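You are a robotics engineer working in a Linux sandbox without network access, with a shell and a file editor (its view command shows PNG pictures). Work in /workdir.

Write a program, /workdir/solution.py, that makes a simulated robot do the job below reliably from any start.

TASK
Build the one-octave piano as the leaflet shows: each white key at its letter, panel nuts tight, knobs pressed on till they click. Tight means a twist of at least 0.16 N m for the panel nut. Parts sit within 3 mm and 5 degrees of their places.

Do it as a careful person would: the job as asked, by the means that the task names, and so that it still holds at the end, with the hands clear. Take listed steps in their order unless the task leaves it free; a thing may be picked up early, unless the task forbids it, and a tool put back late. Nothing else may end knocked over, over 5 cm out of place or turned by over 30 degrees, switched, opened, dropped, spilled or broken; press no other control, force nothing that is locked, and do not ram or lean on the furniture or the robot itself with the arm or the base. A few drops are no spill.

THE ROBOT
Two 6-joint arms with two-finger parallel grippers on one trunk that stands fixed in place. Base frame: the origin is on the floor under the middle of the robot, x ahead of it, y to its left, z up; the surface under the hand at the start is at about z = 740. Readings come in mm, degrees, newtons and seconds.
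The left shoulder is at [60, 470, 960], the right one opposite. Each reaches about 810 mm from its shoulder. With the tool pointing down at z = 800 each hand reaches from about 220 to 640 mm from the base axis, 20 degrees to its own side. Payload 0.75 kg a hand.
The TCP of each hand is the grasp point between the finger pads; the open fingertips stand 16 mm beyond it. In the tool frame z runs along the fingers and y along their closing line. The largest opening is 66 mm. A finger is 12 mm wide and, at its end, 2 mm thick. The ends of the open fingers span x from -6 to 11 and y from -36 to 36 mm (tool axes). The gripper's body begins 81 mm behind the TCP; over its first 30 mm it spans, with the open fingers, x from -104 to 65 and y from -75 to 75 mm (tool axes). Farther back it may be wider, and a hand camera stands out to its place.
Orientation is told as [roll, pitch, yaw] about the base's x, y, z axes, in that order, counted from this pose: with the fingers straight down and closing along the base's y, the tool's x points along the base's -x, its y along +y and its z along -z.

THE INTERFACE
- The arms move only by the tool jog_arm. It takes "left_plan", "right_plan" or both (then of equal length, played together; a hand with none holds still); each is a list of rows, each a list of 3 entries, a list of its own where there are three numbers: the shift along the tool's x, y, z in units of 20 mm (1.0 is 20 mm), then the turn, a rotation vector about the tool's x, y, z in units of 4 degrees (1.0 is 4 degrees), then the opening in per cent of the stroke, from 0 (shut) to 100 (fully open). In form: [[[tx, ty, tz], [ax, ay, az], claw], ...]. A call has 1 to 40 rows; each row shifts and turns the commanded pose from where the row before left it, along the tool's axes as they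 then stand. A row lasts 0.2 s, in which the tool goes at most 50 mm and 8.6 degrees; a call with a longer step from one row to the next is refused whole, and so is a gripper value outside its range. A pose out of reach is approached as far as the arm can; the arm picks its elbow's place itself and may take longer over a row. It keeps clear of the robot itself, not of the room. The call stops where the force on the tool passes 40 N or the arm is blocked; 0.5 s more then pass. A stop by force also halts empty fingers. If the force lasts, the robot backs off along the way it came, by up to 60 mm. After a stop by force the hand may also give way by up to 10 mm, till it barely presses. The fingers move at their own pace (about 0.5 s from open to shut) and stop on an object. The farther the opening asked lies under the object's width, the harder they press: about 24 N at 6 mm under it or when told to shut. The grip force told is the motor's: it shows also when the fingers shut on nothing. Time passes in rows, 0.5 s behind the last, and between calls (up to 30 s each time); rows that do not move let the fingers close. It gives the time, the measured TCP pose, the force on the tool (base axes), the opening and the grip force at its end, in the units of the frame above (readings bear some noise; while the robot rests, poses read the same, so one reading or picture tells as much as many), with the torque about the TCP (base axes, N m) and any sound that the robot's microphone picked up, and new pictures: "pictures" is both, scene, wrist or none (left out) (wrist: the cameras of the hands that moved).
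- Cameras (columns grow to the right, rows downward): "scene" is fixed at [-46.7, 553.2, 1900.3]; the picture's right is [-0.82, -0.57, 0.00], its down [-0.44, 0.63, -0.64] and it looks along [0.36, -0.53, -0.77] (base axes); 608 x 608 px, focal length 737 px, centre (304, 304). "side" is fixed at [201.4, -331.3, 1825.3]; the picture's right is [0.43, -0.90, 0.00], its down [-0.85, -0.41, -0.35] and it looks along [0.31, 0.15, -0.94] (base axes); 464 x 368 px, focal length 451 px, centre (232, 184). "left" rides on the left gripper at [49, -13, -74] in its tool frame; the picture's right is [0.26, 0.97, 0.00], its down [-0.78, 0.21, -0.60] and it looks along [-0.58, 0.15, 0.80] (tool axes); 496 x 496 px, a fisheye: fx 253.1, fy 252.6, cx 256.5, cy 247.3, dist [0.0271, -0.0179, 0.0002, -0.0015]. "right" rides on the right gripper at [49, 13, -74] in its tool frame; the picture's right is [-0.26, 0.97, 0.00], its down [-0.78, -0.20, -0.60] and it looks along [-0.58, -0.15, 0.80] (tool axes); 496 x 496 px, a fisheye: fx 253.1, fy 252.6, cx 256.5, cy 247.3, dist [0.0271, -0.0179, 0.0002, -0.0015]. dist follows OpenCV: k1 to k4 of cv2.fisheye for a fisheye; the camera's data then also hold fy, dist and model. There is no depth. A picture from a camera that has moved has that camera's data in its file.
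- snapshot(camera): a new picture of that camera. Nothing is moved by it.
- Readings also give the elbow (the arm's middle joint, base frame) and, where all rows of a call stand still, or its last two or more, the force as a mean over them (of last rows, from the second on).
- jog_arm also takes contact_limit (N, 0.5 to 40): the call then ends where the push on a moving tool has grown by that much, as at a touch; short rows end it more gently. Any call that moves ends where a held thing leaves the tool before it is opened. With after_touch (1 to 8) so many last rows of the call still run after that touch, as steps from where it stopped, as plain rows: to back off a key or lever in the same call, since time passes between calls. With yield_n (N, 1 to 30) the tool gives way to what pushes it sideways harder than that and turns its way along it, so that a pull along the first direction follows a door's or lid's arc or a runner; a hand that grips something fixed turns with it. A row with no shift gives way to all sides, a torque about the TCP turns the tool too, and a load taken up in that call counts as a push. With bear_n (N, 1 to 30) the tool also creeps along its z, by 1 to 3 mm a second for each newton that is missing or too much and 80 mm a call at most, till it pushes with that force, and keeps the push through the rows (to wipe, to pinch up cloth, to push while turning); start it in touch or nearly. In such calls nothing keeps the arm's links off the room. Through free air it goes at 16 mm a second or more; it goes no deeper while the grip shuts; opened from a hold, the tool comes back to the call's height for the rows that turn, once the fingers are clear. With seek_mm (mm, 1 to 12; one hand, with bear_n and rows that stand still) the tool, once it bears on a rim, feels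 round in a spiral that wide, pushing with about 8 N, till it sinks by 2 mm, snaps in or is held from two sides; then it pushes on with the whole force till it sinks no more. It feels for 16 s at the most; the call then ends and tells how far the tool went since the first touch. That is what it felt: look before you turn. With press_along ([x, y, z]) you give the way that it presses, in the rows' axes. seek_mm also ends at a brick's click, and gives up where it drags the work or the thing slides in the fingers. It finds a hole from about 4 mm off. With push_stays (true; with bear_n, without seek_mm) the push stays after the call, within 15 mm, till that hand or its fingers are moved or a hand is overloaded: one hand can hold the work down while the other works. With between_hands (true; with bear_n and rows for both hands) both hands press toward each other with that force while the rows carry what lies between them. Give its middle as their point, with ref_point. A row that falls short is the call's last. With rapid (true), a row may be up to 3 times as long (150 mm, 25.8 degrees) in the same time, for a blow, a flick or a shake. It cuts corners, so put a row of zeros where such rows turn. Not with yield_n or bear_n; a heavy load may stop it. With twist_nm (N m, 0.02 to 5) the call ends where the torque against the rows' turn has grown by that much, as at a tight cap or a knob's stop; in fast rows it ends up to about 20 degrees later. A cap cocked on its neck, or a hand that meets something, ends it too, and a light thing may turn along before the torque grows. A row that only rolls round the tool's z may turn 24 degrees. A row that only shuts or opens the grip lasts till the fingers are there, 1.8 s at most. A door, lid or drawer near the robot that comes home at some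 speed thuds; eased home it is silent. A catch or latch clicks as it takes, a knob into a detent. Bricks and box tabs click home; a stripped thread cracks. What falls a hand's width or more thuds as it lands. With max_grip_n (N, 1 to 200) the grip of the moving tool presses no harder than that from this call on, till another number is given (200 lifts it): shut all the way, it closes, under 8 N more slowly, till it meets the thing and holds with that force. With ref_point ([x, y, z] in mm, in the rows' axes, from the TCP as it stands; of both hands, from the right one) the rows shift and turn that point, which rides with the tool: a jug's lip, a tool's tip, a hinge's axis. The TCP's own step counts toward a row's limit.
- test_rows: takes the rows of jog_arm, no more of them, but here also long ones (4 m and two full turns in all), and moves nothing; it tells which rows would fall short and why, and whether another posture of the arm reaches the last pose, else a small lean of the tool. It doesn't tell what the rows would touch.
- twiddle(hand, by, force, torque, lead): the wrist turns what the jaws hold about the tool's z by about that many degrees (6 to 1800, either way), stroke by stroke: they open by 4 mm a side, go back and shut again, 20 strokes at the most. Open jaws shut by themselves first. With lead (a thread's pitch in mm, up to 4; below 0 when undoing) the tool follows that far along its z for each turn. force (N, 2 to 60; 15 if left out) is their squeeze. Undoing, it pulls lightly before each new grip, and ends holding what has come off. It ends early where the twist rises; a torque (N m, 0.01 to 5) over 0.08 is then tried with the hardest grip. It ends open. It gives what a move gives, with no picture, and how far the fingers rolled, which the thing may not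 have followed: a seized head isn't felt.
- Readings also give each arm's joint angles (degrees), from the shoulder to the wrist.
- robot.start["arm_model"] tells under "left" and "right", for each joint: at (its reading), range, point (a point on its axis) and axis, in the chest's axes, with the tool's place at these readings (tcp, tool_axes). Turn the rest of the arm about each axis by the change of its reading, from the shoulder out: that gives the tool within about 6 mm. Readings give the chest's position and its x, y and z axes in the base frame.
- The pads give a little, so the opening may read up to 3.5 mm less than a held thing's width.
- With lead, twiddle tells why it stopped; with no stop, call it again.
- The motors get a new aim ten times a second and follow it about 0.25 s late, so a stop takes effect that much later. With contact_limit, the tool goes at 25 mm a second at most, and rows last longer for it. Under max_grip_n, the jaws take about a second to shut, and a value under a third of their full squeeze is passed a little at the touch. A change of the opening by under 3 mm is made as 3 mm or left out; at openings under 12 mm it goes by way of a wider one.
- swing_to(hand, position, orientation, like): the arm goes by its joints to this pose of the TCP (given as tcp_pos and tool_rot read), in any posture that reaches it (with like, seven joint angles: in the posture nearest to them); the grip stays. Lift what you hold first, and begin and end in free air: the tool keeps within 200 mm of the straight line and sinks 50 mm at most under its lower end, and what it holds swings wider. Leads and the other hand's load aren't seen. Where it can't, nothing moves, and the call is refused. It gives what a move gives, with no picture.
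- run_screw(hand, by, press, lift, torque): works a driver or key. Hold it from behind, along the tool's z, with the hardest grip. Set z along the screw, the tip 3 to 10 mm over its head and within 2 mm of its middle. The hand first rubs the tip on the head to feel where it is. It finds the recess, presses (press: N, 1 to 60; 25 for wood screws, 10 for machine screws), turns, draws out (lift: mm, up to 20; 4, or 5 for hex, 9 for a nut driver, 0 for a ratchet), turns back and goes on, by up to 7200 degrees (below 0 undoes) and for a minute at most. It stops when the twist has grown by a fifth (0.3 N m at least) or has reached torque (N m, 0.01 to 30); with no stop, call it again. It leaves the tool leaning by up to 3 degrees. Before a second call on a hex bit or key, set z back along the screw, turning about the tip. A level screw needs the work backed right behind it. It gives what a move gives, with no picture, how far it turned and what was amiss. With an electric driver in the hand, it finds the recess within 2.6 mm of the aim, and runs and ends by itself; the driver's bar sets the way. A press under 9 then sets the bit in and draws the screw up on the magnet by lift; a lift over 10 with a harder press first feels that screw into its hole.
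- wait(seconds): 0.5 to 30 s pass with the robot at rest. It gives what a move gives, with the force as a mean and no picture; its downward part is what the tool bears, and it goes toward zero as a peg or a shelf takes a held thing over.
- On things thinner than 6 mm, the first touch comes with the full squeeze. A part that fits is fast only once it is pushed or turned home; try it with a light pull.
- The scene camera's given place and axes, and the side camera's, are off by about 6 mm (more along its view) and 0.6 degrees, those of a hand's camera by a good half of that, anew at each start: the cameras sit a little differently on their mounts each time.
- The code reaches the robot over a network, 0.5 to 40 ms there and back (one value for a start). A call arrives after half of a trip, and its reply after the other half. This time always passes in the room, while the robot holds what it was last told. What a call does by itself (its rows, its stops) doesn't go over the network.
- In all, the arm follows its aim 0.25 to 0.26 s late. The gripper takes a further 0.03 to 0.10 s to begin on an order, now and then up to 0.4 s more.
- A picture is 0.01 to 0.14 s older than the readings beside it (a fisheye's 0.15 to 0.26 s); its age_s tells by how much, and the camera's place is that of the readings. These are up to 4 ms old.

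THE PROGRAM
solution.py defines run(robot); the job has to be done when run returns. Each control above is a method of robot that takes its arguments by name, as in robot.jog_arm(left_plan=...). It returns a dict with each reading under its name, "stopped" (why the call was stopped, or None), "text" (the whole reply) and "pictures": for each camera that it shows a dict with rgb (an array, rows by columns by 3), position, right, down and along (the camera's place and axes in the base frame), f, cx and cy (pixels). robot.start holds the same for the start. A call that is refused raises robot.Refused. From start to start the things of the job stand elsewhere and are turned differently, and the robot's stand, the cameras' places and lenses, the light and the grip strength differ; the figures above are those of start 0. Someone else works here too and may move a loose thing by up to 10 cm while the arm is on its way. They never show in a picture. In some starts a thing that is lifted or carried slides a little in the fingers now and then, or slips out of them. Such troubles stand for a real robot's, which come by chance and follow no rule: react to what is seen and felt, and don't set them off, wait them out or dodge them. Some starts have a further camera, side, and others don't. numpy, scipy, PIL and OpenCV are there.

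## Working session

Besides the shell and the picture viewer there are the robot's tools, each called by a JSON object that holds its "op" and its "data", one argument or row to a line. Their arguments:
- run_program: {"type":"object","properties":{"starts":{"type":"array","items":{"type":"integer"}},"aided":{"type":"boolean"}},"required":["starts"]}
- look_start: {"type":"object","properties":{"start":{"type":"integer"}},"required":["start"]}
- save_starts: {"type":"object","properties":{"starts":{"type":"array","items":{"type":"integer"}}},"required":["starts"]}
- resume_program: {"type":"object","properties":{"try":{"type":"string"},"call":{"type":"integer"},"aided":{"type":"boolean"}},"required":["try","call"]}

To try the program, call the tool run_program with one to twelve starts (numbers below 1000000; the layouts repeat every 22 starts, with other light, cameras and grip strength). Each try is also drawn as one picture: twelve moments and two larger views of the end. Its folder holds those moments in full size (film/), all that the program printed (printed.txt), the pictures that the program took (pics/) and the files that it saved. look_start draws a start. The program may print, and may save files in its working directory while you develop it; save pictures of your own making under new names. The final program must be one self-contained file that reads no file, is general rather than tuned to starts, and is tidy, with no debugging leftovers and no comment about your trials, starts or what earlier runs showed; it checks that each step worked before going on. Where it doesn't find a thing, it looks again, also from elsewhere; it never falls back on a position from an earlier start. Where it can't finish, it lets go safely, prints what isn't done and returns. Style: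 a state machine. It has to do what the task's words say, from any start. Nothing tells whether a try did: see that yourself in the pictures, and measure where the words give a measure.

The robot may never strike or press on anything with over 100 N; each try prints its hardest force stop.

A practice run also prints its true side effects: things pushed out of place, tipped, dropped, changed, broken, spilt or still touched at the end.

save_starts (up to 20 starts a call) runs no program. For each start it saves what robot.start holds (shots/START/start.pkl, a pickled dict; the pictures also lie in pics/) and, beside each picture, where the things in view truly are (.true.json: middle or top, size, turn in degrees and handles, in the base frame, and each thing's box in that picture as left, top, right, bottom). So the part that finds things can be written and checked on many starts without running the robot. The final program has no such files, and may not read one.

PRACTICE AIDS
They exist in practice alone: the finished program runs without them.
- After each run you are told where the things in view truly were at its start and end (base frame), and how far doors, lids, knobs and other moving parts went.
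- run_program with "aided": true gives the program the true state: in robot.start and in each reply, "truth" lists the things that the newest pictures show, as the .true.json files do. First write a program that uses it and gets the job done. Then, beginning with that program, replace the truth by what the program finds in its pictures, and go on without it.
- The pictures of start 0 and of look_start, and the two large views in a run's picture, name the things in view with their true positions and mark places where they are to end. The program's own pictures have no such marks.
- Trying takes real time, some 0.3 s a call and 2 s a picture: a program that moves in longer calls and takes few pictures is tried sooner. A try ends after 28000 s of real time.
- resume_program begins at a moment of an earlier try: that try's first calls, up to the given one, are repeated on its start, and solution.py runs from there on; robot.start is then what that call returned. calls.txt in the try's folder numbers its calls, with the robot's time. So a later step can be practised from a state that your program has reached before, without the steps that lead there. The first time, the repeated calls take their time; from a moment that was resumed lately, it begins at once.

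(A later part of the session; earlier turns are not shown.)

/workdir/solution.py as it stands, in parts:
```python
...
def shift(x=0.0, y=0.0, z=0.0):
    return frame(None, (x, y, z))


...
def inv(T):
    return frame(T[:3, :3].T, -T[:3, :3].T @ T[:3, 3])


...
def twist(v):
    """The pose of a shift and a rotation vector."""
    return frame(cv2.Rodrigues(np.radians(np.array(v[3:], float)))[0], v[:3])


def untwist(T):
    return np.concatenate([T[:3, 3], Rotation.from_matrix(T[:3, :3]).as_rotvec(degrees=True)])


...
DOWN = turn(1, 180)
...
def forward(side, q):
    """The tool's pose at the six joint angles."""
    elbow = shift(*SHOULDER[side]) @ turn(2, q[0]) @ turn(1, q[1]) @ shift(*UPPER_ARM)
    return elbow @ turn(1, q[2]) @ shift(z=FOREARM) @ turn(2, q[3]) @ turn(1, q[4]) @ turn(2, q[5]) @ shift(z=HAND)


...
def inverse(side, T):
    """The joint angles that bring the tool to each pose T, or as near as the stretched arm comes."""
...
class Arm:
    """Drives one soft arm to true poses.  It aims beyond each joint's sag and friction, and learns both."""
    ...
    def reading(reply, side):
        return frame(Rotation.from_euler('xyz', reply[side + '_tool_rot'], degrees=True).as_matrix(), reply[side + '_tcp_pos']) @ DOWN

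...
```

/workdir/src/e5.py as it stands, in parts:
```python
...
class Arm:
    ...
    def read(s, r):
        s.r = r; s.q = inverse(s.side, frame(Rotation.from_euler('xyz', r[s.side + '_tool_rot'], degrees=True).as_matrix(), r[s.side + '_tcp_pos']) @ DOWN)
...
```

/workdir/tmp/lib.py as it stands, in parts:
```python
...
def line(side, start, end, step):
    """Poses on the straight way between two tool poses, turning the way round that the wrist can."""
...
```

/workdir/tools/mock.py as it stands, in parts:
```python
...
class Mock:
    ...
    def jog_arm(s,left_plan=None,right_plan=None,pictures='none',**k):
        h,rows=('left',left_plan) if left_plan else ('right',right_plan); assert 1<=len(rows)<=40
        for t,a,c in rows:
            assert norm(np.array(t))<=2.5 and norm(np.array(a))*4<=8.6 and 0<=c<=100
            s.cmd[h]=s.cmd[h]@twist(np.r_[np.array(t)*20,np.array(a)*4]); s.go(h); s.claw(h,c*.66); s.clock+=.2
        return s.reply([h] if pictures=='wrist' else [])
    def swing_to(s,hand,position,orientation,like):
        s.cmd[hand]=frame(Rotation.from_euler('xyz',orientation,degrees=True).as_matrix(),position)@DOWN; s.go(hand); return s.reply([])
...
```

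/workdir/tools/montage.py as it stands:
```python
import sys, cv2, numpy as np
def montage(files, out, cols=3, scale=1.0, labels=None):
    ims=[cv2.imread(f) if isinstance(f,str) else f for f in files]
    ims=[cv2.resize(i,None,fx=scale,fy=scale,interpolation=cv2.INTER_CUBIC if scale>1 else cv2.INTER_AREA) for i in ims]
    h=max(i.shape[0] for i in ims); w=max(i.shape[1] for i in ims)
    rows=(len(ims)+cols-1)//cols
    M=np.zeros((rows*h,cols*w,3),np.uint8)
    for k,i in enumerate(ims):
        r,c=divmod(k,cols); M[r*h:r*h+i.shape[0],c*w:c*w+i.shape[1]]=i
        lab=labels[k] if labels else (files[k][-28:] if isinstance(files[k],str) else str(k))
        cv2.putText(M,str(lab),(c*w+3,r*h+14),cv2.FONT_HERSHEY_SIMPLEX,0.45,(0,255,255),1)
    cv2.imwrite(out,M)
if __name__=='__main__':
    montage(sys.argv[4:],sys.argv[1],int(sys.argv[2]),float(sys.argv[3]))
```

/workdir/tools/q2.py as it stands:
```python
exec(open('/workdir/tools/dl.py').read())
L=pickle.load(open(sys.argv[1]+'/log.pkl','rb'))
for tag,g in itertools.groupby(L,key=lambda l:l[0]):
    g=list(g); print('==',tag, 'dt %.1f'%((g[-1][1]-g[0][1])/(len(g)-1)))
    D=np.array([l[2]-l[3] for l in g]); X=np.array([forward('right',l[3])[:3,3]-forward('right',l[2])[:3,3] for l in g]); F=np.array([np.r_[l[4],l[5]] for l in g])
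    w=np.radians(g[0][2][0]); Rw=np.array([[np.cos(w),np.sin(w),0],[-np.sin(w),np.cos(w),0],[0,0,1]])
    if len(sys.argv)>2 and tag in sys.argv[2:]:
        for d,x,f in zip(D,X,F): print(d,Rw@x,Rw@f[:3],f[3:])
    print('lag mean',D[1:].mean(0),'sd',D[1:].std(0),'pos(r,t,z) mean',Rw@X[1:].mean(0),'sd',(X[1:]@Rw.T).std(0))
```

```bash
cd /workdir; python tools/q2.py runs/013_start4 "down 1" "down 16" "down limit" "swing down"| grep -v "^lag" | tail -n +5; python - <<'E'
exec(open('/workdir/tools/dl.py').read())
M=pickle.load(open('runs/012_start0/moves.pkl','rb'))
for m in M[::8]: print(m[0],m[2][0],m[7],m[8],m[9])
E
```

```text
== swing down dt 1.5
[-0.03 -0.85 -0.09  0.13 -0.26 -0.1 ] [-3.12 -0.14 -8.4 ] [2.56 0.57 0.3 ] [-0.06  0.06  0.01]
[-0.01 -0.82 -0.07  0.13 -0.32 -0.08] [-3.1  -0.28 -8.  ] [ 0.92 -0.94  0.6 ] [-0.05  0.02  0.  ]
[-0.04 -0.83 -0.03  0.13 -0.35 -0.12] [-3.    0.02 -7.9 ] [ 1.06 -0.43  0.9 ] [-0.04  0.09  0.01]
[-0.04 -0.83 -0.03  0.13 -0.35 -0.12] [-3.    0.02 -7.9 ] [2.68 0.23 0.  ] [-0.05  0.07  0.02]
[-0.05 -0.84 -0.    0.13 -0.36 -0.13] [-2.94  0.1  -7.9 ] [ 1.7  -0.91  0.7 ] [-0.05  0.11  0.01]
[-0.02 -0.77 -0.04  0.1  -0.25 -0.07] [-2.62 -0.15 -7.4 ] [2.28 0.53 1.2 ] [-0.05  0.07  0.02]
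[-0.03 -0.77 -0.01  0.11 -0.28 -0.08] [-2.56 -0.07 -7.3 ] [ 1.82 -0.25  0.8 ] [-0.05  0.09  0.01]
[-0.05 -0.82  0.05  0.11 -0.29 -0.11] [-2.38  0.17 -7.4 ] [2.2  0.09 0.8 ] [-0.07  0.03  0.02]
[-0.03 -0.77 -0.01  0.11 -0.29 -0.08] [-2.56 -0.07 -7.2 ] [ 1.6  -0.21  0.4 ] [-0.04  0.08 -0.01]
[-0.03 -0.78 -0.02  0.11 -0.26 -0.08] [-2.56 -0.07 -7.4 ] [ 2.96 -0.24  1.5 ] [-0.06  0.11  0.01]
[-0.02 -0.72 -0.02  0.04 -0.4  -0.05] [-2.94  0.1  -6.9 ] [ 1.36 -0.03  0.7 ] [-0.05  0.08  0.03]
[-0.07 -0.77  0.09  0.18 -0.3  -0.15] [-2.08  0.07 -6.8 ] [1.44 0.91 1.  ] [-0.06  0.08 -0.06]
[-0.06 -0.74  0.12  0.11 -0.44 -0.12] [-2.32  0.25 -6.4 ] [ 0.38 -0.16  1.2 ] [-0.07  0.06  0.02]
[-0.03 -0.77  0.12  0.11 -0.42 -0.08] [-2.28 -0.03 -6.6 ] [1.74 0.81 1.  ] [-0.07  0.07 -0.02]
== down 1 dt 1.8
[-0.07 -0.73  0.01  0.18 -0.26 -0.16] [-2.3   0.11 -6.8 ] [2.96 0.26 0.4 ] [-0.08  0.08  0.04]
[-0.04 -0.69 -0.16  0.09 -0.07 -0.08] [-2.52  0.15 -7.2 ] [ 2.42 -0.45  0.6 ] [-0.06  0.1  -0.01]
[-0.05 -0.71  0.05  0.11 -0.41 -0.11] [-2.52  0.15 -6.4 ] [-0.76 -0.18  1.6 ] [-0.07  0.09 -0.02]
[-0.06 -0.67 -0.26  0.11 -0.13 -0.11] [-3.24  0.2  -7.6 ] [ 2.24 -0.19  0.2 ] [-0.08  0.08  0.02]
[-0.01 -0.69 -0.23  0.03 -0.23 -0.03] [-3.42 -0.04 -7.6 ] [0.76 0.18 0.8 ] [-0.04  0.11  0.05]
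[-0.02 -0.64 -0.52  0.1   0.09 -0.07] [-3.84 -0.1  -8.5 ] [2.14 0.51 0.9 ] [-0.08  0.11 -0.01]
[-0.06 -0.64 -0.44  0.13 -0.13 -0.13] [-4.16  0.14 -8.2 ] [2.74 0.31 0.9 ] [-0.06  0.1  -0.02]
[-0.05 -0.65 -0.21  0.11 -0.21 -0.1 ] [-3.16  0.14 -7.1 ] [ 1.94 -0.09  0.8 ] [-0.04  0.08  0.01]
[-0.05 -0.71  0.15  0.11 -0.5  -0.1 ] [-2.3   0.11 -6.  ] [ 2.43 -1.09  1.5 ] [-0.1   0.07  0.  ]
[-0.04 -0.68 -0.16  0.11 -0.22 -0.09] [-3.    0.02 -7.2 ] [ 3.1  -0.72  2.1 ] [-0.06  0.05 -0.04]
[-0.03 -0.68  0.05  0.08 -0.3  -0.07] [-2.08  0.07 -6.1 ] [2.14 0.01 1.4 ] [-0.08  0.11  0.03]
[-0.   -0.65  0.02  0.08 -0.3  -0.03] [-2.18 -0.23 -6.  ] [0.4 0.7 0.8] [-0.07  0.1   0.  ]
[-0.04 -0.67  0.11  0.16 -0.28 -0.1 ] [-1.7  -0.09 -5.7 ] [1.14 0.01 2.4 ] [-0.06  0.1  -0.02]
[-0.03 -0.65 -0.37  0.13 -0.18 -0.1 ] [-3.98 -0.12 -8.  ] [ 2.76 -0.83  1.4 ] [-0.06  0.09  0.03]
== down 4 dt 2.4
== down 16 dt 4.8
[ 0.18 -0.61 -0.43  0.13  0.05  0.22] [-3.43 -2.04 -7.8 ] [ 1.1  -0.21  1.6 ] [-0.1   0.09  0.01]
[ 0.22 -0.5  -0.8   0.15  0.18  0.24] [-4.87 -2.45 -8.7 ] [2.98 0.12 0.6 ] [-0.12  0.07 -0.02]
[ 0.29 -0.51 -0.74  0.   -0.04  0.38] [-5.27 -2.65 -8.5 ] [2.14 0.01 0.6 ] [-0.09  0.09  0.03]
[ 0.29 -0.42 -0.9   0.1  -0.02  0.32] [-5.96 -2.89 -8.6 ] [ 3.72 -0.06  0.5 ] [-0.07  0.04  0.03]
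[ 0.29 -0.35 -1.04  0.1   0.05  0.33] [-6.38 -2.95 -8.6 ] [4.16 0.86 0.8 ] [-0.07  0.09  0.02]
[ 0.44 -0.24 -1.37  0.03  0.04  0.5 ] [-8.  -4.1 -9.3] [3.58 0.42 0.1 ] [-0.07  0.09  0.01]
[ 0.43 -0.16 -1.51  0.13  0.04  0.44] [-8.62 -4.26 -9.3 ] [2.82 0.75 0.1 ] [-0.06  0.03 -0.01]
[ 0.49 -0.1  -1.72 -0.02  0.03  0.57] [-9.74 -4.41 -9.8 ] [ 3.38  0.32 -1.  ] [-0.04  0.08 -0.02]
[ 0.53  0.14 -2.   -0.03  0.08  0.6 ] [-10.7   -4.68  -9.1 ] [ 2.54  0.21 -0.7 ] [-0.07  0.08  0.03]
[ 0.55  0.47 -2.08  0.02  0.04  0.62] [-10.59  -5.02  -6.5 ] [ 4.44 -0.1  -0.2 ] [-0.08  0.1  -0.03]
[ 0.55  0.74 -2.19  0.02 -0.12  0.62] [-11.23  -5.04  -4.7 ] [ 3.7   0.08 -0.6 ] [-0.08  0.09  0.02]
[ 0.55  0.85 -2.62  0.11  0.14  0.57] [-12.55  -5.29  -5.8 ] [ 4.6  -0.22 -0.3 ] [-0.07  0.08 -0.01]
[ 0.59  1.02 -2.61  0.06  0.25  0.65] [-11.81  -5.48  -4.2 ] [4.12 0.64 0.7 ] [-0.05  0.05 -0.05]
[ 0.68  1.16 -2.99  0.07  0.34  0.73] [-13.33  -6.33  -4.8 ] [ 4.26 -0.34 -0.7 ] [-0.08  0.09 -0.05]
== down limit dt 2.4
[ 0.73  1.35 -3.01 -0.03  0.23  0.83] [-13.45  -6.49  -3.3 ] [ 3.24 -0.2   0.1 ] [-0.06  0.1  -0.04]
[ 0.73  1.4  -3.01 -0.01  0.04  0.81] [-14.01  -6.57  -2.9 ] [-0.22 -0.46 -0.2 ] [-0.07  0.08  0.02]
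[ 0.71  1.46 -3.06  0.04  0.25  0.78] [-13.45  -6.49  -2.5 ] [4.   0.48 0.3 ] [-0.1   0.08  0.05]
[ 0.77  1.5  -2.96  0.01  0.26  0.86] [-12.82  -6.97  -1.7 ] [-0.26  0.82  1.  ] [-0.06  0.07  0.02]
[ 0.8   1.47 -2.86 -0.07  0.1   0.92] [-12.82  -6.97  -1.5 ] [2.28 0.03 1.  ] [-0.06  0.09  0.01]
[ 0.73  1.58 -2.98  0.08  0.28  0.79] [-12.7   -6.81  -1.1 ] [3.35 1.1  0.7 ] [-0.08  0.1  -0.03]
[ 0.79  1.56 -3.2   0.    0.43  0.88] [-13.44  -7.13  -2.3 ] [ 2.62 -0.35  0.5 ] [-0.08  0.09 -0.01]
[ 0.87  1.51 -3.11 -0.08  0.3   1.  ] [-13.44  -7.63  -2.3 ] [3.4  0.68 1.  ] [-0.11  0.07 -0.01]
[ 0.85  1.62 -3.22 -0.01  0.39  0.95] [-13.58  -7.65  -1.9 ] [0.98 0.63 0.5 ] [-0.07  0.05 -0.01]
[ 0.92  1.6  -3.13 -0.01  0.32  1.02] [-13.36  -8.19  -1.6 ] [3.22 0.44 1.  ] [-0.06  0.09 -0.02]
[ 0.88  1.6  -3.27  0.06  0.53  0.94] [-13.38  -8.05  -2.2 ] [ 2.18 -0.27  0.6 ] [-0.11  0.08 -0.02]
[ 0.96  1.65 -3.07 -0.05  0.36  1.08] [-12.82  -8.47  -0.9 ] [1.15 1.01 1.6 ] [-0.08  0.08  0.01]
[ 1.    1.66 -3.09  0.02  0.43  1.09] [-12.61  -9.01  -0.8 ] [ 0.24 -0.18  1.7 ] [-0.07  0.09  0.  ]
[ 1.02  1.63 -2.99  0.02  0.37  1.11] [-12.37  -9.2   -0.6 ] [ 2.1  -0.21  1.1 ] [-0.07  0.08 -0.02]
3 l [ 0.   -0.78 -0.4   0.   -0.1   0.  ] [0.13 0.55 0.45 0.12 0.17 0.1 ] SURVEY
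11 r [-0.09 -0.7  -0.33  0.   -0.06 -0.05] [0.1  0.36 0.33 0.12 0.16 0.11] SURVEY
19 r [-0.06 -0.57 -0.48 -0.01 -0.06 -0.04] [0.09 0.29 0.25 0.13 0.16 0.1 ] PICK
27 r [ 0.07 -0.53 -0.88  0.06  0.05  0.03] [0.07 0.49 0.68 0.15 0.24 0.21] FIT
35 r [ 0.07 -1.13 -0.78  0.1   0.15  0.01] [0.07 0.77 0.59 0.13 0.24 0.23] FIT
43 r [-0.03 -1.29 -0.73  0.15  0.13  0.01] [0.13 0.86 0.61 0.16 0.25 0.23] FIT
51 r [-0.11 -1.18 -0.64  0.04  0.11  0.05] [0.13 0.83 0.36 0.2  0.18 0.2 ] PULL
59 r [-0.06 -1.29 -0.47  0.06  0.05 -0.06] [0.1  0.77 0.32 0.17 0.18 0.17] PULL
67 r [-0.02 -1.12 -0.39  0.06 -0.    0.01] [0.12 0.78 0.34 0.17 0.17 0.2 ] PULL
75 r [-0.06 -1.2  -0.37  0.06 -0.18 -0.04] [0.14 0.74 0.11 0.17 0.18 0.17] PICK
83 r [-0.1  -1.34 -0.19  0.06 -0.23 -0.06] [0.17 0.86 0.14 0.17 0.21 0.18] FIT
91 r [ 0.06 -1.19 -0.63 -0.05 -0.1   0.05] [0.21 0.93 0.14 0.15 0.15 0.21] FIT
99 r [-0.07 -1.27 -0.65 -0.07 -0.12  0.04] [0.09 0.89 0.17 0.16 0.07 0.16] FIT
107 r [-0.07 -1.27 -0.65 -0.07 -0.12  0.04] [0.09 0.89 0.17 0.16 0.07 0.16] FIT
115 r [-0.16 -1.49 -0.05 -0.17 -0.27  0.1 ] [0.05 0.97 0.27 0.2  0.1  0.19] PICK
123 r [ 0.06 -1.09 -0.64 -0.16 -0.1   0.07] [0.18 0.91 0.55 0.21 0.23 0.17] FIT
131 r [-0.   -1.15 -0.56 -0.2  -0.02  0.18] [0.21 0.89 0.52 0.13 0.25 0.07] FIT
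139 r [-0.   -1.14 -0.54 -0.24 -0.1   0.23] [0.21 0.88 0.53 0.14 0.3  0.11] FIT
147 l [ 0.18 -0.87 -0.33 -0.    0.01  0.1 ] [0.16 0.24 0.26 0.12 0.09 0.16] PICK
155 l [ 0.13 -1.04  0.21 -0.07 -0.37  0.2 ] [0.15 0.18 0.25 0.15 0.19 0.18] PICK
163 l [ 0.03 -0.95 -0.36 -0.06 -0.2   0.23] [0.19 0.34 0.4  0.15 0.1  0.17] SET_DOWN
171 r [-0.02 -0.86 -0.67 -0.13 -0.1   0.17] [0.09 0.66 0.22 0.13 0.16 0.04] PICK
179 r [-0.02 -1.17  0.03 -0.14 -0.24  0.23] [0.09 0.75 0.04 0.11 0.17 0.06] FIT
187 r [-0.03 -0.99 -0.65 -0.11 -0.26  0.18] [0.11 0.89 0.32 0.05 0.15 0.05] FIT
195 r [-0.03 -1.02 -0.72 -0.13 -0.26  0.07] [0.11 0.89 0.38 0.05 0.15 0.13] FIT
203 r [-0.03 -1.02 -0.72 -0.13 -0.26  0.07] [0.11 0.89 0.38 0.05 0.15 0.13] FIT
211 r [-0.03 -1.44 -0.42 -0.11 -0.25  0.07] [0.11 1.   0.17 0.06 0.07 0.11] PICK
219 r [-0.07 -1.46 -0.08 -0.08 -0.47  0.08] [0.13 0.9  0.25 0.08 0.15 0.12] FIT
227 r [-0.07 -1.45 -0.09 -0.13 -0.38  0.16] [0.13 0.9  0.32 0.13 0.14 0.14] FIT
```

```bash
cd /workdir; cat > src/e8.py <<'E'

import pickle
def run(robot):
    side = 'right'; np.set_printoptions(suppress=True, precision=2, linewidth=200)
    st = dict(r=robot.start)
    def swing(T):
        a = Rotation.from_matrix((T @ DOWN)[:3, :3]).as_euler('xyz', degrees=True)
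        st['r'] = robot.swing_to(hand=side, position=T[:3, 3].tolist(), orientation=a.tolist(), like=list(st['r']['right_joint angles']))
    def rows(vs):
        st['r'] = robot.jog_arm(right_plan=[[[float(x) for x in v[:3]], [float(x) for x in v[3:]], 100] for v in vs], pictures='none')
    def norm_state():
        rows([(.5, .5, -.5, 1, 1, 1), (0,) * 6, (0,) * 6]); rows([(0,) * 6]); return Arm.reading(st['r'], side)
    home = shift(480, -150, 850) @ twist([0, 0, 0, 5, -6, 0]) @ DOWN
    swing(home); ref = norm_state()
    def test(name, vs, n):
        swing(home); T = np.eye(4)
        for k in range(n):
            rows(vs)
            for v in vs: T = T @ twist(np.multiply(v, (20, 20, 20, 4, 4, 4)))
        print(name, 'told', untwist(T), 'got', untwist(inv(ref) @ norm_state()))
    test('none', [(0,) * 6], 1)
    test('none', [(0,) * 6], 1)
    test('x .004', [(.004, 0, 0, 0, 0, 0)] * 40, 3)
    test('y .007', [(0, .007, 0, 0, 0, 0)] * 40, 3)
    test('z .0014', [(0, 0, .0014, 0, 0, 0)] * 40, 4)
    test('z .037', [(0, 0, .037, 0, 0, 0)] * 40, 1)
    test('z .037 x .004', [(.004, .003, .037, 0, 0, 0)] * 40, 1)
    test('rz .004', [(0, 0, 0, 0, 0, .004)] * 40, 3)
    test('rx .014', [(0, 0, 0, .014, 0, 0)] * 40, 2)
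    for k in range(4):
        test('alt', [(0, 0, .04, 0, 0, 0), (0, 0, -.04, 0, 0, 0)] * 20, 2)
    for k in range(3):
        test('alt big', [(0, 0, .5, 0, 0, 0), (0, 0, -.5, 0, 0, 0)] * 20, 1)
    for k in range(2):
        test('alt calls', [(0, 0, .04, 0, 0, 0), (0, 0, -.04, 0, 0, 0)], 20)
    test('zeros', [(0,) * 6] * 40, 2)
E
{ cat lib/*.py; cat src/e8.py; } > solution.py
```

```text
(no output)
```

{"op": "run_program", "data": {
  "starts": [4],
  "aided": true
}}

```text
start 4: the program ran to its end; ended at 349 s after 132 calls; force stops 0; side effects: none; picture: runs/014_start4/film.png
truly, at the start (base frame, mm): piano case middle [574.0, -155.0, 773.0], turned -95.0 degrees; contact board middle [422.0, -157.0, 745.0], turned -93.0 degrees; white piano key middle [548.0, -359.0, 752.0], turned -86.0 degrees; white piano key middle [391.0, 23.0, 752.0], turned -95.0 degrees; white piano key middle [538.0, 139.0, 752.0], turned -91.0 degrees; white piano key middle [546.0, -316.0, 752.0], turned -91.0 degrees; white piano key middle [398.0, -377.0, 752.0], turned -70.0 degrees; white piano key middle [565.0, 222.0, 752.0], turned 47.0 degrees; white piano key middle [352.0, -290.0, 752.0], turned -93.0 degrees; wide piano key middle [630.0, 38.0, 752.0], turned -79.0 degrees; black piano key middle [548.0, 96.0, 752.0], turned -99.0 degrees; black piano key middle [365.0, 86.0, 752.0], turned 84.0 degrees; black piano key middle [574.0, -448.0, 752.0], turned 43.0 degrees; black piano key middle [395.0, 167.0, 752.0], turned -118.0 degrees; black piano key middle [530.0, -545.0, 752.0], turned 172.0 degrees; top panel middle [316.0, -128.0, 758.0], turned -94.0 degrees
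truly, at the end (base frame, mm): piano case middle [574.0, -155.0, 773.0], turned -95.0 degrees; contact board middle [422.0, -157.0, 745.0], turned -93.0 degrees; white piano key middle [548.0, -359.0, 752.0], turned -86.0 degrees; white piano key middle [391.0, 23.0, 752.0], turned -95.0 degrees; white piano key middle [538.0, 139.0, 752.0], turned -91.0 degrees; white piano key middle [546.0, -316.0, 752.0], turned -91.0 degrees; white piano key middle [398.0, -377.0, 752.0], turned -70.0 degrees; white piano key middle [565.0, 222.0, 752.0], turned 47.0 degrees; white piano key middle [352.0, -290.0, 752.0], turned -93.0 degrees; wide piano key middle [630.0, 38.0, 752.0], turned -79.0 degrees; black piano key middle [548.0, 96.0, 752.0], turned -99.0 degrees; black piano key middle [365.0, 86.0, 752.0], turned 84.0 degrees; black piano key middle [574.0, -448.0, 752.0], turned 43.0 degrees; black piano key middle [395.0, 167.0, 752.0], turned -118.0 degrees; black piano key middle [530.0, -545.0, 752.0], turned 172.0 degrees; top panel middle [316.0, -128.0, 758.0], turned -94.0 degrees
none told [0. 0. 0. 0. 0. 0.] got [-0.27  0.63 -0.79  0.1  -0.    0.1 ]
none told [0. 0. 0. 0. 0. 0.] got [-0.75  0.86 -0.28 -0.    0.   -0.1 ]
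x .004 told [9.6 0.  0.  0.  0.  0. ] got [10.87 -1.07  0.58 -0.1   0.    0.  ]
y .007 told [ 0.  16.8  0.   0.   0.   0. ] got [-0.51 12.97 -0.35  0.1   0.1  -0.1 ]
z .0014 told [0.   0.   4.48 0.   0.   0.  ] got [-0.7   0.15 -0.59 -0.    0.   -0.2 ]
z .037 told [ 0.   0.  29.6  0.   0.   0. ] got [-2.2   2.   28.37  0.   -0.    0.1 ]
z .037 x .004 told [ 3.2  2.4 29.6  0.   0.   0. ] got [ 1.52  6.56 27.95 -0.1   0.3  -0.2 ]
rz .004 told [0.   0.   0.   0.   0.   1.92] got [-1.06  0.58  0.03 -0.46  0.27  2.3 ]
rx .014 told [0.   0.   0.   4.48 0.   0.  ] got [-0.87  1.66  0.83  4.8  -0.3   0.11]
alt told [0. 0. 0. 0. 0. 0.] got [-0.29  0.12  0.21  0.    0.1   0.1 ]
alt told [0. 0. 0. 0. 0. 0.] got [-0.31  1.43 -0.58  0.    0.2   0.1 ]
alt told [0. 0. 0. 0. 0. 0.] got [-1.83 -0.06 -0.97  0.1   0.1   0.  ]
alt told [0. 0. 0. 0. 0. 0.] got [-1.04  0.87  0.33 -0.    0.2   0.  ]
alt big told [0. 0. 0. 0. 0. 0.] got [ 0.69  1.15  0.5  -0.2  -0.1  -0.1 ]
alt big told [0. 0. 0. 0. 0. 0.] got [-0.39  1.74 -0.57 -0.1   0.   -0.2 ]
alt big told [0. 0. 0. 0. 0. 0.] got [-2.03 -0.67  1.13 -0.2  -0.1  -0.  ]
alt calls told [0. 0. 0. 0. 0. 0.] got [-1.18  0.18  0.42 -0.2   0.3  -0.1 ]
alt calls told [0. 0. 0. 0. 0. 0.] got [-1.16  0.89 -0.87  0.1   0.   -0.1 ]
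zeros told [0. 0. 0. 0. 0. 0.] got [-1.38  0.5  -0.47 -0.11 -0.1  -0.3 ]
```

```bash
cd /workdir; cat > src/e9.py <<'E'

import pickle
def run(robot):
    side = 'right'; log = []; rng = np.random.default_rng(1)
    st = dict(aim=None, r=robot.start)
    def q_of(r): return inverse(side, Arm.reading(r, side))
    def swing(q):
        T = forward(side, q)
        a = Rotation.from_matrix((T @ DOWN)[:3, :3]).as_euler('xyz', degrees=True)
        st['r'] = robot.swing_to(hand=side, position=T[:3, 3].tolist(), orientation=a.tolist(), like=list(st['r']['right_joint angles'])); st['aim'] = q.copy()
    def note(tag):
        r = st['r']; log.append((tag, r['clock'], st['aim'], q_of(r), r['right_contact_force'], r['right_ft_torque'], r['right_joint angles']))
    E = np.eye(6); band = np.array([.14, .6, .5, .12, .17, .1])
    try:
        for home in (shift(480, -150, 810) @ twist([0, 0, 0, 5, -6, 0]) @ DOWN, shift(400, -300, 810) @ DOWN):
            q0 = inverse(side, home); swing(q0); note('home')
            for u in np.r_[np.arange(0, 3, .25), np.arange(3, -3, -.25), np.arange(-3, 3, .25)]:
                swing(q0 + u * band * (1, 1, -1, 1, 1, 1)); note('ramp')
            for k in range(40):
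                swing(q0 + rng.uniform(-2.2, 2.2, 6) * band); note('random')
                if k % 4 == 0:
                    st['r'] = robot.wait(seconds=0.6); note('wait')
    finally:
        pickle.dump(log, open('log.pkl', 'wb'))
E
{ cat lib/*.py; cat src/e9.py; } > solution.py
```

```text
(no output)
```

{"op": "run_program", "data": {
  "starts": [4],
  "aided": true
}}

```text
start 4: the program ran to its end; ended at 169 s after 222 calls; force stops 0; side effects: none; picture: runs/015_start4/film.png
truly, at the start (base frame, mm): piano case middle [574.0, -155.0, 773.0], turned -95.0 degrees; contact board middle [422.0, -157.0, 745.0], turned -93.0 degrees; white piano key middle [548.0, -359.0, 752.0], turned -86.0 degrees; white piano key middle [391.0, 23.0, 752.0], turned -95.0 degrees; white piano key middle [538.0, 139.0, 752.0], turned -91.0 degrees; white piano key middle [546.0, -316.0, 752.0], turned -91.0 degrees; white piano key middle [398.0, -377.0, 752.0], turned -70.0 degrees; white piano key middle [565.0, 222.0, 752.0], turned 47.0 degrees; white piano key middle [352.0, -290.0, 752.0], turned -93.0 degrees; wide piano key middle [630.0, 38.0, 752.0], turned -79.0 degrees; black piano key middle [548.0, 96.0, 752.0], turned -99.0 degrees; black piano key middle [365.0, 86.0, 752.0], turned 84.0 degrees; black piano key middle [574.0, -448.0, 752.0], turned 43.0 degrees; black piano key middle [395.0, 167.0, 752.0], turned -118.0 degrees; black piano key middle [530.0, -545.0, 752.0], turned 172.0 degrees; top panel middle [316.0, -128.0, 758.0], turned -94.0 degrees
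truly, at the end (base frame, mm): piano case middle [574.0, -155.0, 773.0], turned -95.0 degrees; contact board middle [422.0, -157.0, 745.0], turned -93.0 degrees; white piano key middle [548.0, -359.0, 752.0], turned -86.0 degrees; white piano key middle [391.0, 23.0, 752.0], turned -95.0 degrees; white piano key middle [538.0, 139.0, 752.0], turned -91.0 degrees; white piano key middle [546.0, -316.0, 752.0], turned -91.0 degrees; white piano key middle [398.0, -377.0, 752.0], turned -70.0 degrees; white piano key middle [565.0, 222.0, 752.0], turned 47.0 degrees; white piano key middle [352.0, -290.0, 752.0], turned -93.0 degrees; wide piano key middle [630.0, 38.0, 752.0], turned -79.0 degrees; black piano key middle [548.0, 96.0, 752.0], turned -99.0 degrees; black piano key middle [365.0, 86.0, 752.0], turned 84.0 degrees; black piano key middle [574.0, -448.0, 752.0], turned 43.0 degrees; black piano key middle [395.0, 167.0, 752.0], turned -118.0 degrees; black piano key middle [530.0, -545.0, 752.0], turned 172.0 degrees; top panel middle [316.0, -128.0, 758.0], turned -94.0 degrees
```

```bash
cd /workdir; cat tools/plot.py; cat > tools/q3.py <<'E'
exec(open('/workdir/tools/dl.py').read())
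L=pickle.load(open(sys.argv[1]+'/log.pkl','rb'))
homes=[i for i,l in enumerate(L) if l[0]=='home']+[len(L)]
im=np.full((2*330,1500,3),255,np.uint8)
for h,(a,b) in enumerate(zip(homes,homes[1:])):
    S=L[a:b]; q0=S[0][2]; print(q0)
    for j in range(6):
        sc=110/ (3*[.14,.6,.5,.12,.17,.1][j]); ox=125+250*j; oy=165+330*h
        m=np.mean([l[3][j]-l[2][j] for l in S])
        cv2.line(im,(ox-120,oy),(ox+120,oy),(200,200,200)); cv2.line(im,(ox,oy-150),(ox,oy+150),(200,200,200))
        cv2.putText(im,'j%d m%.2f'%(j,m),(ox-110,oy-140),0,.5,(0,0,0))
        prev=None
        for l in S:
            p=(int(ox+(l[2][j]-q0[j])*sc),int(oy-(l[3][j]-q0[j]-m)*sc))
            if l[0]=='ramp' and prev: cv2.line(im,prev,p,(200,0,0))
            cv2.circle(im,p,2,(200,0,0) if l[0]=='ramp' else (0,0,255) if l[0]=='random' else (0,160,0),-1); prev=p
        # random: lag when moved
        up=[];dn=[]
        for p,l in zip(S,S[1:]):
            if l[0]=='random':
                d=l[3][j]-p[3][j]
                if d>.1: up.append(l[2][j]-l[3][j])
                if d<-.1: dn.append(l[2][j]-l[3][j])
        print(j,'up %.2f sd %.2f n%d'%(np.mean(up),np.std(up),len(up)),'down %.2f sd %.2f n%d'%(np.mean(dn),np.std(dn),len(dn)))
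    W=np.array([forward('right',l[3])[:3,3]-forward('right',p[3])[:3,3] for p,l in zip(S,S[1:]) if l[0]=='wait']); print('wait moves',np.abs(W).mean(0),np.abs(W).max(0))
cv2.imwrite('tmp/v.png',im)
E
python tools/q3.py runs/015_start4
```

```text
import cv2,numpy as np
def plot(series,w=480,h=330,title=''):
    im=np.full((h,w,3),255,np.uint8); X=np.concatenate([s[0] for s in series]); Y=np.concatenate([s[1] for s in series])
    x0,x1,y0,y1=X.min(),X.max()+1e-9,Y.min(),Y.max()+1e-9; f=lambda x,y:(int(35+(x-x0)/(x1-x0)*(w-45)),int(h-20-(y-y0)/(y1-y0)*(h-35)))
    for v in np.linspace(0,1,5):
        cv2.line(im,f(x0,y0+v*(y1-y0)),f(x1,y0+v*(y1-y0)),(225,225,225)); cv2.putText(im,'%.2f'%(y0+v*(y1-y0)),(0,f(x0,y0+v*(y1-y0))[1]),0,.35,0); cv2.putText(im,'%.2f'%(x0+v*(x1-x0)),(f(x0+v*(x1-x0),0)[0]-14,h-5),0,.35,0)
    for (x,y),c in zip(series,[(200,0,0),(0,0,220),(0,150,0),(0,140,200),(150,0,150),(0,0,0)]):
        p=[f(*v) for v in zip(x,y)]; cv2.polylines(im,[np.array(p)],False,c,1,cv2.LINE_AA)
        for q in p: cv2.circle(im,q,2,c,-1)
    cv2.putText(im,title,(50,14),0,.45,0); return im
[37.17 39.83 78.92  0.45 53.45 36.93]
0 up 0.11 sd 0.03 n3 down -0.15 sd 0.05 n7
1 up -0.31 sd 0.11 n4 down -2.15 sd 0.12 n6
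2 up -0.23 sd 0.24 n15 down -0.50 sd 0.26 n11
3 up 0.00 sd 0.15 n9 down -0.07 sd 0.18 n10
4 up -0.10 sd 0.13 n14 down 0.06 sd 0.24 n15
5 up -0.15 sd 0.13 n11 down 0.08 sd 0.19 n12
wait moves [0.3  0.15 0.38] [1.  0.5 1.3]
[ 26.57  21.24 112.72  -0.    46.04  26.57]
0 up 0.18 sd 0.00 n1 down -0.17 sd 0.07 n2
1 up -0.19 sd 0.08 n8 down -1.64 sd 0.10 n6
2 up 0.05 sd 0.15 n9 down -0.75 sd 0.11 n12
3 up -0.18 sd 0.03 n2 down 0.03 sd 0.19 n6
4 up 0.06 sd 0.13 n10 down -0.04 sd 0.16 n13
5 up -0.08 sd 0.18 n12 down 0.09 sd 0.20 n10
wait moves [0.25 0.09 0.24] [0.6 0.3 0.7]
```

View /workdir/tmp/v.png

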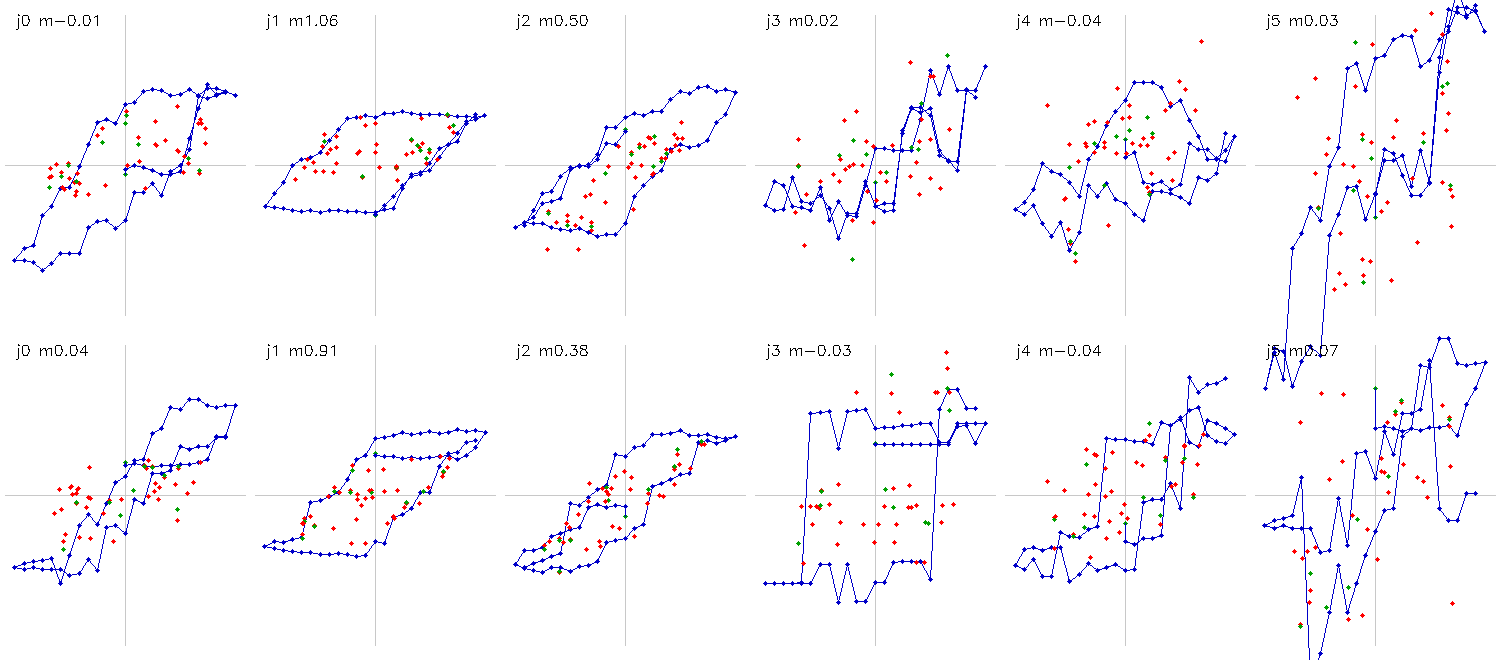

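```bash
cd /workdir; cat > tools/q4.py <<'E'
exec(open('/workdir/tools/dl.py').read())
L=pickle.load(open(sys.argv[1]+'/log.pkl','rb'))
D=np.array([np.array(l[6])[[0,1,3,4,5,6]]-l[3] for l in L]); print(D.mean(0),D.std(0))
for l in L[1:40]:
    print(l[2]-L[0][2], l[3]-L[0][2], np.array(l[6])[[0,1,3,4,5,6]]-L[0][2], untwist(inv(forward('right',l[2]))@forward('right',l[3])))
E
python tools/q4.py runs/015_start4
```

```text
[-0.01  0.02 -0.02  0.03  0.05 -0.06] [0.03 0.04 0.05 0.05 0.06 0.06]
[0. 0. 0. 0. 0. 0.] [-0.02  0.25  0.96 -0.11 -0.01 -0.05] [-0.07  0.27  0.88 -0.05  0.05 -0.13] [ 5.5  -4.88  6.16  0.8   0.9  -0.09]
[ 0.03  0.15 -0.12  0.03  0.04  0.02] [-0.01  0.4   0.78 -0.13  0.02  0.07] [-0.07  0.47  0.78 -0.05  0.05 -0.03] [ 4.98 -4.91  5.95  0.79  0.82  0.  ]
[ 0.07  0.3  -0.25  0.06  0.09  0.05] [-0.02  0.54  0.79 -0.13 -0.12  0.06] [-0.07  0.57  0.78 -0.05 -0.15 -0.03] [ 4.83 -5.39  6.36  0.78  0.75 -0.01]
[ 0.1   0.45 -0.38  0.09  0.13  0.08] [-0.03  0.72  0.57  0.13 -0.13  0.  ] [-0.07  0.67  0.58  0.25 -0.05 -0.13] [ 4.42 -4.82  6.28  0.57  0.77  0.09]
[ 0.14  0.6  -0.5   0.12  0.17  0.1 ] [-0.04  0.88  0.48  0.21 -0.12 -0.05] [-0.07  0.87  0.48  0.25 -0.05 -0.13] [ 4.35 -5.19  6.5   0.55  0.8   0.09]
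[ 0.17  0.75 -0.62  0.15  0.21  0.12] [-0.04  0.91  0.49  0.21 -0.16 -0.05] [-0.07  0.97  0.48  0.25 -0.05 -0.13] [ 4.2  -5.59  6.    0.53  0.73  0.09]
[ 0.21  0.9  -0.75  0.18  0.26  0.15] [-0.03  1.08  0.43  0.18 -0.13 -0.02] [-0.07  1.07  0.38  0.25 -0.05 -0.13] [ 4.35 -6.17  6.48  0.61  0.76  0.09]
[ 0.24  1.05 -0.88  0.21  0.3   0.17] [0.09 1.33 0.05 0.05 0.06 0.28] [ 0.13  1.37 -0.02  0.05  0.15  0.17] [ 3.93 -5.4   6.31  0.7   0.68  0.18]
[ 0.28  1.2  -1.    0.24  0.34  0.2 ] [0.21 1.4  0.01 0.04 0.03 0.41] [ 0.23  1.37 -0.02  0.05  0.15  0.37] [ 4.29 -4.91  5.95  0.69  0.61  0.17]
[ 0.31  1.35 -1.12  0.27  0.38  0.23] [ 0.3   1.57 -0.02  0.    0.03  0.53] [ 0.23  1.67 -0.12  0.05  0.15  0.37] [ 4.94 -5.    6.51  0.77  0.64  0.17]
[ 0.35  1.5  -1.25  0.3   0.42  0.25] [ 0.26  1.76 -0.22  0.27 -0.01  0.44] [ 0.23  1.77 -0.32  0.35  0.15  0.37] [ 4.44 -4.64  6.62  0.56  0.66  0.27]
[ 0.38  1.65 -1.38  0.33  0.47  0.27] [ 0.27  1.8  -0.29  0.26  0.02  0.45] [ 0.23  1.87 -0.32  0.35  0.15  0.37] [ 4.16 -4.81  5.85  0.54  0.58  0.26]
[ 0.42  1.8  -1.5   0.36  0.51  0.3 ] [ 0.26  1.87 -0.35  0.34  0.09  0.4 ] [ 0.23  1.87 -0.32  0.35  0.15  0.37] [ 4.11 -5.22  5.44  0.52  0.61  0.26]
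[ 0.38  1.65 -1.38  0.33  0.47  0.27] [ 0.27  1.84 -0.28  0.26 -0.03  0.45] [ 0.23  1.87 -0.42  0.35  0.15  0.37] [ 4.19 -4.85  6.25  0.54  0.58  0.26]
[ 0.35  1.5  -1.25  0.3   0.42  0.25] [ 0.28  1.85 -0.3   0.26 -0.02  0.46] [ 0.23  1.87 -0.42  0.35  0.15  0.37] [ 4.38 -4.38  7.05  0.56  0.66  0.27]
[ 0.31  1.35 -1.12  0.27  0.38  0.23] [ 0.28  1.85 -0.3   0.26 -0.02  0.46] [ 0.23  1.87 -0.42  0.35  0.15  0.37] [ 4.56 -4.    7.84  0.58  0.73  0.28]
[ 0.28  1.2  -1.    0.24  0.34  0.2 ] [ 0.26  1.87 -0.35  0.34  0.09  0.4 ] [ 0.23  1.87 -0.42  0.35  0.15  0.37] [ 4.84 -3.73  8.61  0.6   0.9   0.29]
[ 0.24  1.05 -0.88  0.21  0.3   0.17] [ 0.28  1.88 -0.37  0.25  0.17  0.37] [ 0.23  1.87 -0.42  0.35  0.25  0.27] [ 5.12 -3.46  9.39  0.7   0.98  0.2 ]
[ 0.21  0.9  -0.75  0.18  0.26  0.15] [ 0.26  1.89 -0.39  0.33  0.26  0.32] [ 0.23  1.87 -0.42  0.35  0.35  0.27] [ 5.5  -3.18 10.15  0.72  1.15  0.22]
[ 0.17  0.75 -0.62  0.15  0.21  0.12] [ 0.26  1.88 -0.37  0.17  0.23  0.3 ] [ 0.23  1.87 -0.42  0.15  0.35  0.27] [ 5.38 -3.21 10.93  0.83  1.13  0.12]
[ 0.14  0.6  -0.5   0.12  0.17  0.1 ] [ 0.28  1.9  -0.42  0.07  0.32  0.38] [ 0.23  1.87 -0.42  0.15  0.35  0.27] [ 5.56 -2.93 11.71  0.95  1.2   0.12]
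[ 0.1   0.45 -0.38  0.09  0.13  0.08] [ 0.28  1.93 -0.47  0.07  0.34  0.38] [ 0.23  1.87 -0.42  0.15  0.35  0.27] [ 5.65 -2.46 12.52  0.97  1.27  0.13]
[ 0.07  0.3  -0.25  0.06  0.09  0.05] [ 0.27  1.91 -0.45  0.07  0.34  0.37] [ 0.23  1.87 -0.42  0.15  0.35  0.27] [ 5.82 -2.17 13.2   0.99  1.34  0.14]
[ 0.03  0.15 -0.12  0.03  0.04  0.02] [ 0.23  1.9  -0.44  0.07  0.34  0.33] [ 0.23  1.87 -0.42  0.15  0.35  0.27] [ 5.8  -2.1  13.98  1.    1.41  0.15]
[0. 0. 0. 0. 0. 0.] [ 0.23  1.84 -0.3   0.08  0.26  0.32] [ 0.23  1.87 -0.32  0.15  0.35  0.27] [ 6.29 -2.02 14.8   1.02  1.48  0.15]
[-0.03 -0.15  0.12 -0.03 -0.04 -0.02] [ 0.15  1.86  0.07 -0.05  0.21  0.24] [ 0.13  1.87  0.08 -0.05  0.15  0.17] [ 7.77 -3.91 17.27  1.33  1.76  0.07]
[-0.07 -0.3   0.25 -0.06 -0.09 -0.05] [ 0.17  1.84  0.22 -0.15  0.14  0.31] [ 0.13  1.87  0.28 -0.15  0.15  0.17] [ 8.4  -4.07 18.46  1.45  1.84  0.08]
[-0.1  -0.45  0.38 -0.09 -0.13 -0.08] [ 0.15  1.81  0.34 -0.15  0.05  0.29] [ 0.13  1.77  0.38 -0.15  0.15  0.17] [ 8.81 -4.02 19.49  1.47  1.91  0.09]
[-0.14 -0.6   0.5  -0.12 -0.17 -0.1 ] [ 0.07  1.65  0.43 -0.1  -0.01  0.08] [ 0.03  1.67  0.48 -0.15 -0.05 -0.03] [ 8.38 -3.94 19.19  1.37  1.89 -0.01]
[-0.17 -0.75  0.62 -0.15 -0.21 -0.12] [-0.01  1.46  0.71 -0.16 -0.19  0.03] [-0.07  1.47  0.68 -0.05 -0.15 -0.13] [ 8.42 -4.62 19.49  1.39  1.86 -0.01]
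[-0.21 -0.9   0.75 -0.18 -0.26 -0.15] [-0.09  1.27  0.78 -0.05 -0.12 -0.12] [-0.07  1.27  0.78 -0.05 -0.15 -0.23] [ 8.24 -4.52 18.87  1.31  1.93  0.  ]
[-0.24 -1.05  0.88 -0.21 -0.3  -0.17] [-0.1   1.18  0.75 -0.13 -0.09 -0.09] [-0.07  1.17  0.78 -0.05 -0.05 -0.23] [ 7.93 -4.06 18.8   1.32  1.9   0.  ]
[-0.28 -1.2   1.   -0.24 -0.34 -0.2 ] [-0.16  1.15  0.76 -0.12 -0.07 -0.16] [-0.17  1.17  0.78 -0.05 -0.05 -0.23] [ 7.78 -4.16 19.36  1.34  1.97  0.01]
[-0.31 -1.35  1.12 -0.27 -0.38 -0.23] [-0.2   1.05  0.83 -0.11 -0.03 -0.2 ] [-0.27  1.07  0.78 -0.05  0.05 -0.33] [ 7.89 -4.12 19.51  1.36  2.04  0.02]
[-0.35 -1.5   1.25 -0.3  -0.42 -0.25] [-0.31  0.77  1.09 -0.05 -0.15 -0.55] [-0.27  0.77  1.18 -0.05 -0.15 -0.53] [ 7.72 -4.51 18.94  1.26  2.03 -0.18]
[-0.38 -1.65  1.38 -0.33 -0.47 -0.27] [-0.32  0.58  1.19 -0.03 -0.21 -0.48] [-0.27  0.57  1.18 -0.05 -0.15 -0.53] [ 7.65 -4.02 18.54  1.18  2.   -0.08]
[-0.42 -1.8   1.5  -0.36 -0.51 -0.3 ] [-0.37  0.38  1.49 -0.11 -0.25 -0.58] [-0.37  0.37  1.48 -0.05 -0.15 -0.63] [ 8.27 -4.79 18.75  1.29  2.08 -0.17]
[-0.38 -1.65  1.38 -0.33 -0.47 -0.27] [-0.37  0.36  1.53 -0.13 -0.27 -0.47] [-0.37  0.37  1.48 -0.05 -0.15 -0.63] [ 8.2  -5.28 17.95  1.28  2.   -0.08]
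[-0.35 -1.5   1.25 -0.3  -0.42 -0.25] [-0.38  0.35  1.5  -0.13 -0.23 -0.48] [-0.37  0.37  1.48 -0.05 -0.25 -0.63] [ 7.9  -5.65 16.99  1.27  1.93 -0.09]
```

```bash
cd /workdir; sed -i "s/like=list(st\['r'\]\['right_joint angles'\])); st\['aim'\] = q.copy()/like=np.insert(q, 2, 0).tolist()); st['aim'] = q.copy()/" src/e9.py; grep -n like src/e9.py; { cat lib/*.py; cat src/e9.py; } > solution.py
```

```text
10:        st['r'] = robot.swing_to(hand=side, position=T[:3, 3].tolist(), orientation=a.tolist(), like=np.insert(q, 2, 0).tolist()); st['aim'] = q.copy()
```

{"op": "run_program", "data": {
  "starts": [4],
  "aided": true
}}

```text
start 4: the program ran to its end; ended at 169 s after 222 calls; force stops 0; side effects: none; picture: runs/016_start4/film.png
truly, at the start (base frame, mm): piano case middle [574.0, -155.0, 773.0], turned -95.0 degrees; contact board middle [422.0, -157.0, 745.0], turned -93.0 degrees; white piano key middle [548.0, -359.0, 752.0], turned -86.0 degrees; white piano key middle [391.0, 23.0, 752.0], turned -95.0 degrees; white piano key middle [538.0, 139.0, 752.0], turned -91.0 degrees; white piano key middle [546.0, -316.0, 752.0], turned -91.0 degrees; white piano key middle [398.0, -377.0, 752.0], turned -70.0 degrees; white piano key middle [565.0, 222.0, 752.0], turned 47.0 degrees; white piano key middle [352.0, -290.0, 752.0], turned -93.0 degrees; wide piano key middle [630.0, 38.0, 752.0], turned -79.0 degrees; black piano key middle [548.0, 96.0, 752.0], turned -99.0 degrees; black piano key middle [365.0, 86.0, 752.0], turned 84.0 degrees; black piano key middle [574.0, -448.0, 752.0], turned 43.0 degrees; black piano key middle [395.0, 167.0, 752.0], turned -118.0 degrees; black piano key middle [530.0, -545.0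, 752.0], turned 172.0 degrees; top panel middle [316.0, -128.0, 758.0], turned -94.0 degrees
truly, at the end (base frame, mm): piano case middle [574.0, -155.0, 773.0], turned -95.0 degrees; contact board middle [422.0, -157.0, 745.0], turned -93.0 degrees; white piano key middle [548.0, -359.0, 752.0], turned -86.0 degrees; white piano key middle [391.0, 23.0, 752.0], turned -95.0 degrees; white piano key middle [538.0, 139.0, 752.0], turned -91.0 degrees; white piano key middle [546.0, -316.0, 752.0], turned -91.0 degrees; white piano key middle [343.0, -405.0, 752.0], turned -68.0 degrees; white piano key middle [565.0, 222.0, 752.0], turned 47.0 degrees; white piano key middle [352.0, -290.0, 752.0], turned -93.0 degrees; wide piano key middle [630.0, 38.0, 752.0], turned -79.0 degrees; black piano key middle [548.0, 96.0, 752.0], turned -99.0 degrees; black piano key middle [365.0, 86.0, 752.0], turned 84.0 degrees; black piano key middle [574.0, -448.0, 752.0], turned 43.0 degrees; black piano key middle [395.0, 167.0, 752.0], turned -118.0 degrees; black piano key middle [530.0, -545.0, 752.0], turned 172.0 degrees; top panel middle [316.0, -128.0, 758.0], turned -94.0 degrees
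```

```bash
cd /workdir; python tools/q3.py runs/016_start4
```

```text
[37.17 39.83 78.92  0.45 53.45 36.93]
0 up 0.16 sd 0.08 n5 down -0.18 sd 0.05 n6
1 up -0.15 sd 0.12 n3 down -2.04 sd 0.18 n6
2 up -0.24 sd 0.24 n13 down -0.76 sd 0.21 n8
3 up -0.07 sd 0.08 n8 down -0.03 sd 0.18 n10
4 up -0.03 sd 0.19 n11 down 0.07 sd 0.10 n15
5 up -0.13 sd 0.12 n10 down 0.12 sd 0.13 n12
wait moves [0.17 0.23 0.25] [0.6 0.6 0.5]
[ 26.57  21.24 112.72  -0.    46.04  26.57]
0 up 0.09 sd 0.08 n7 down -0.07 sd 0.09 n5
1 up -0.38 sd 0.41 n8 down -1.65 sd 0.08 n7
2 up 0.02 sd 0.12 n10 down -0.69 sd 0.11 n12
3 up -0.03 sd 0.16 n7 down 0.11 sd 0.15 n5
4 up -0.03 sd 0.19 n10 down 0.01 sd 0.15 n12
5 up -0.22 sd 0.13 n13 down 0.01 sd 0.21 n15
wait moves [0.32 0.19 0.43] [0.6 0.5 1.4]
```

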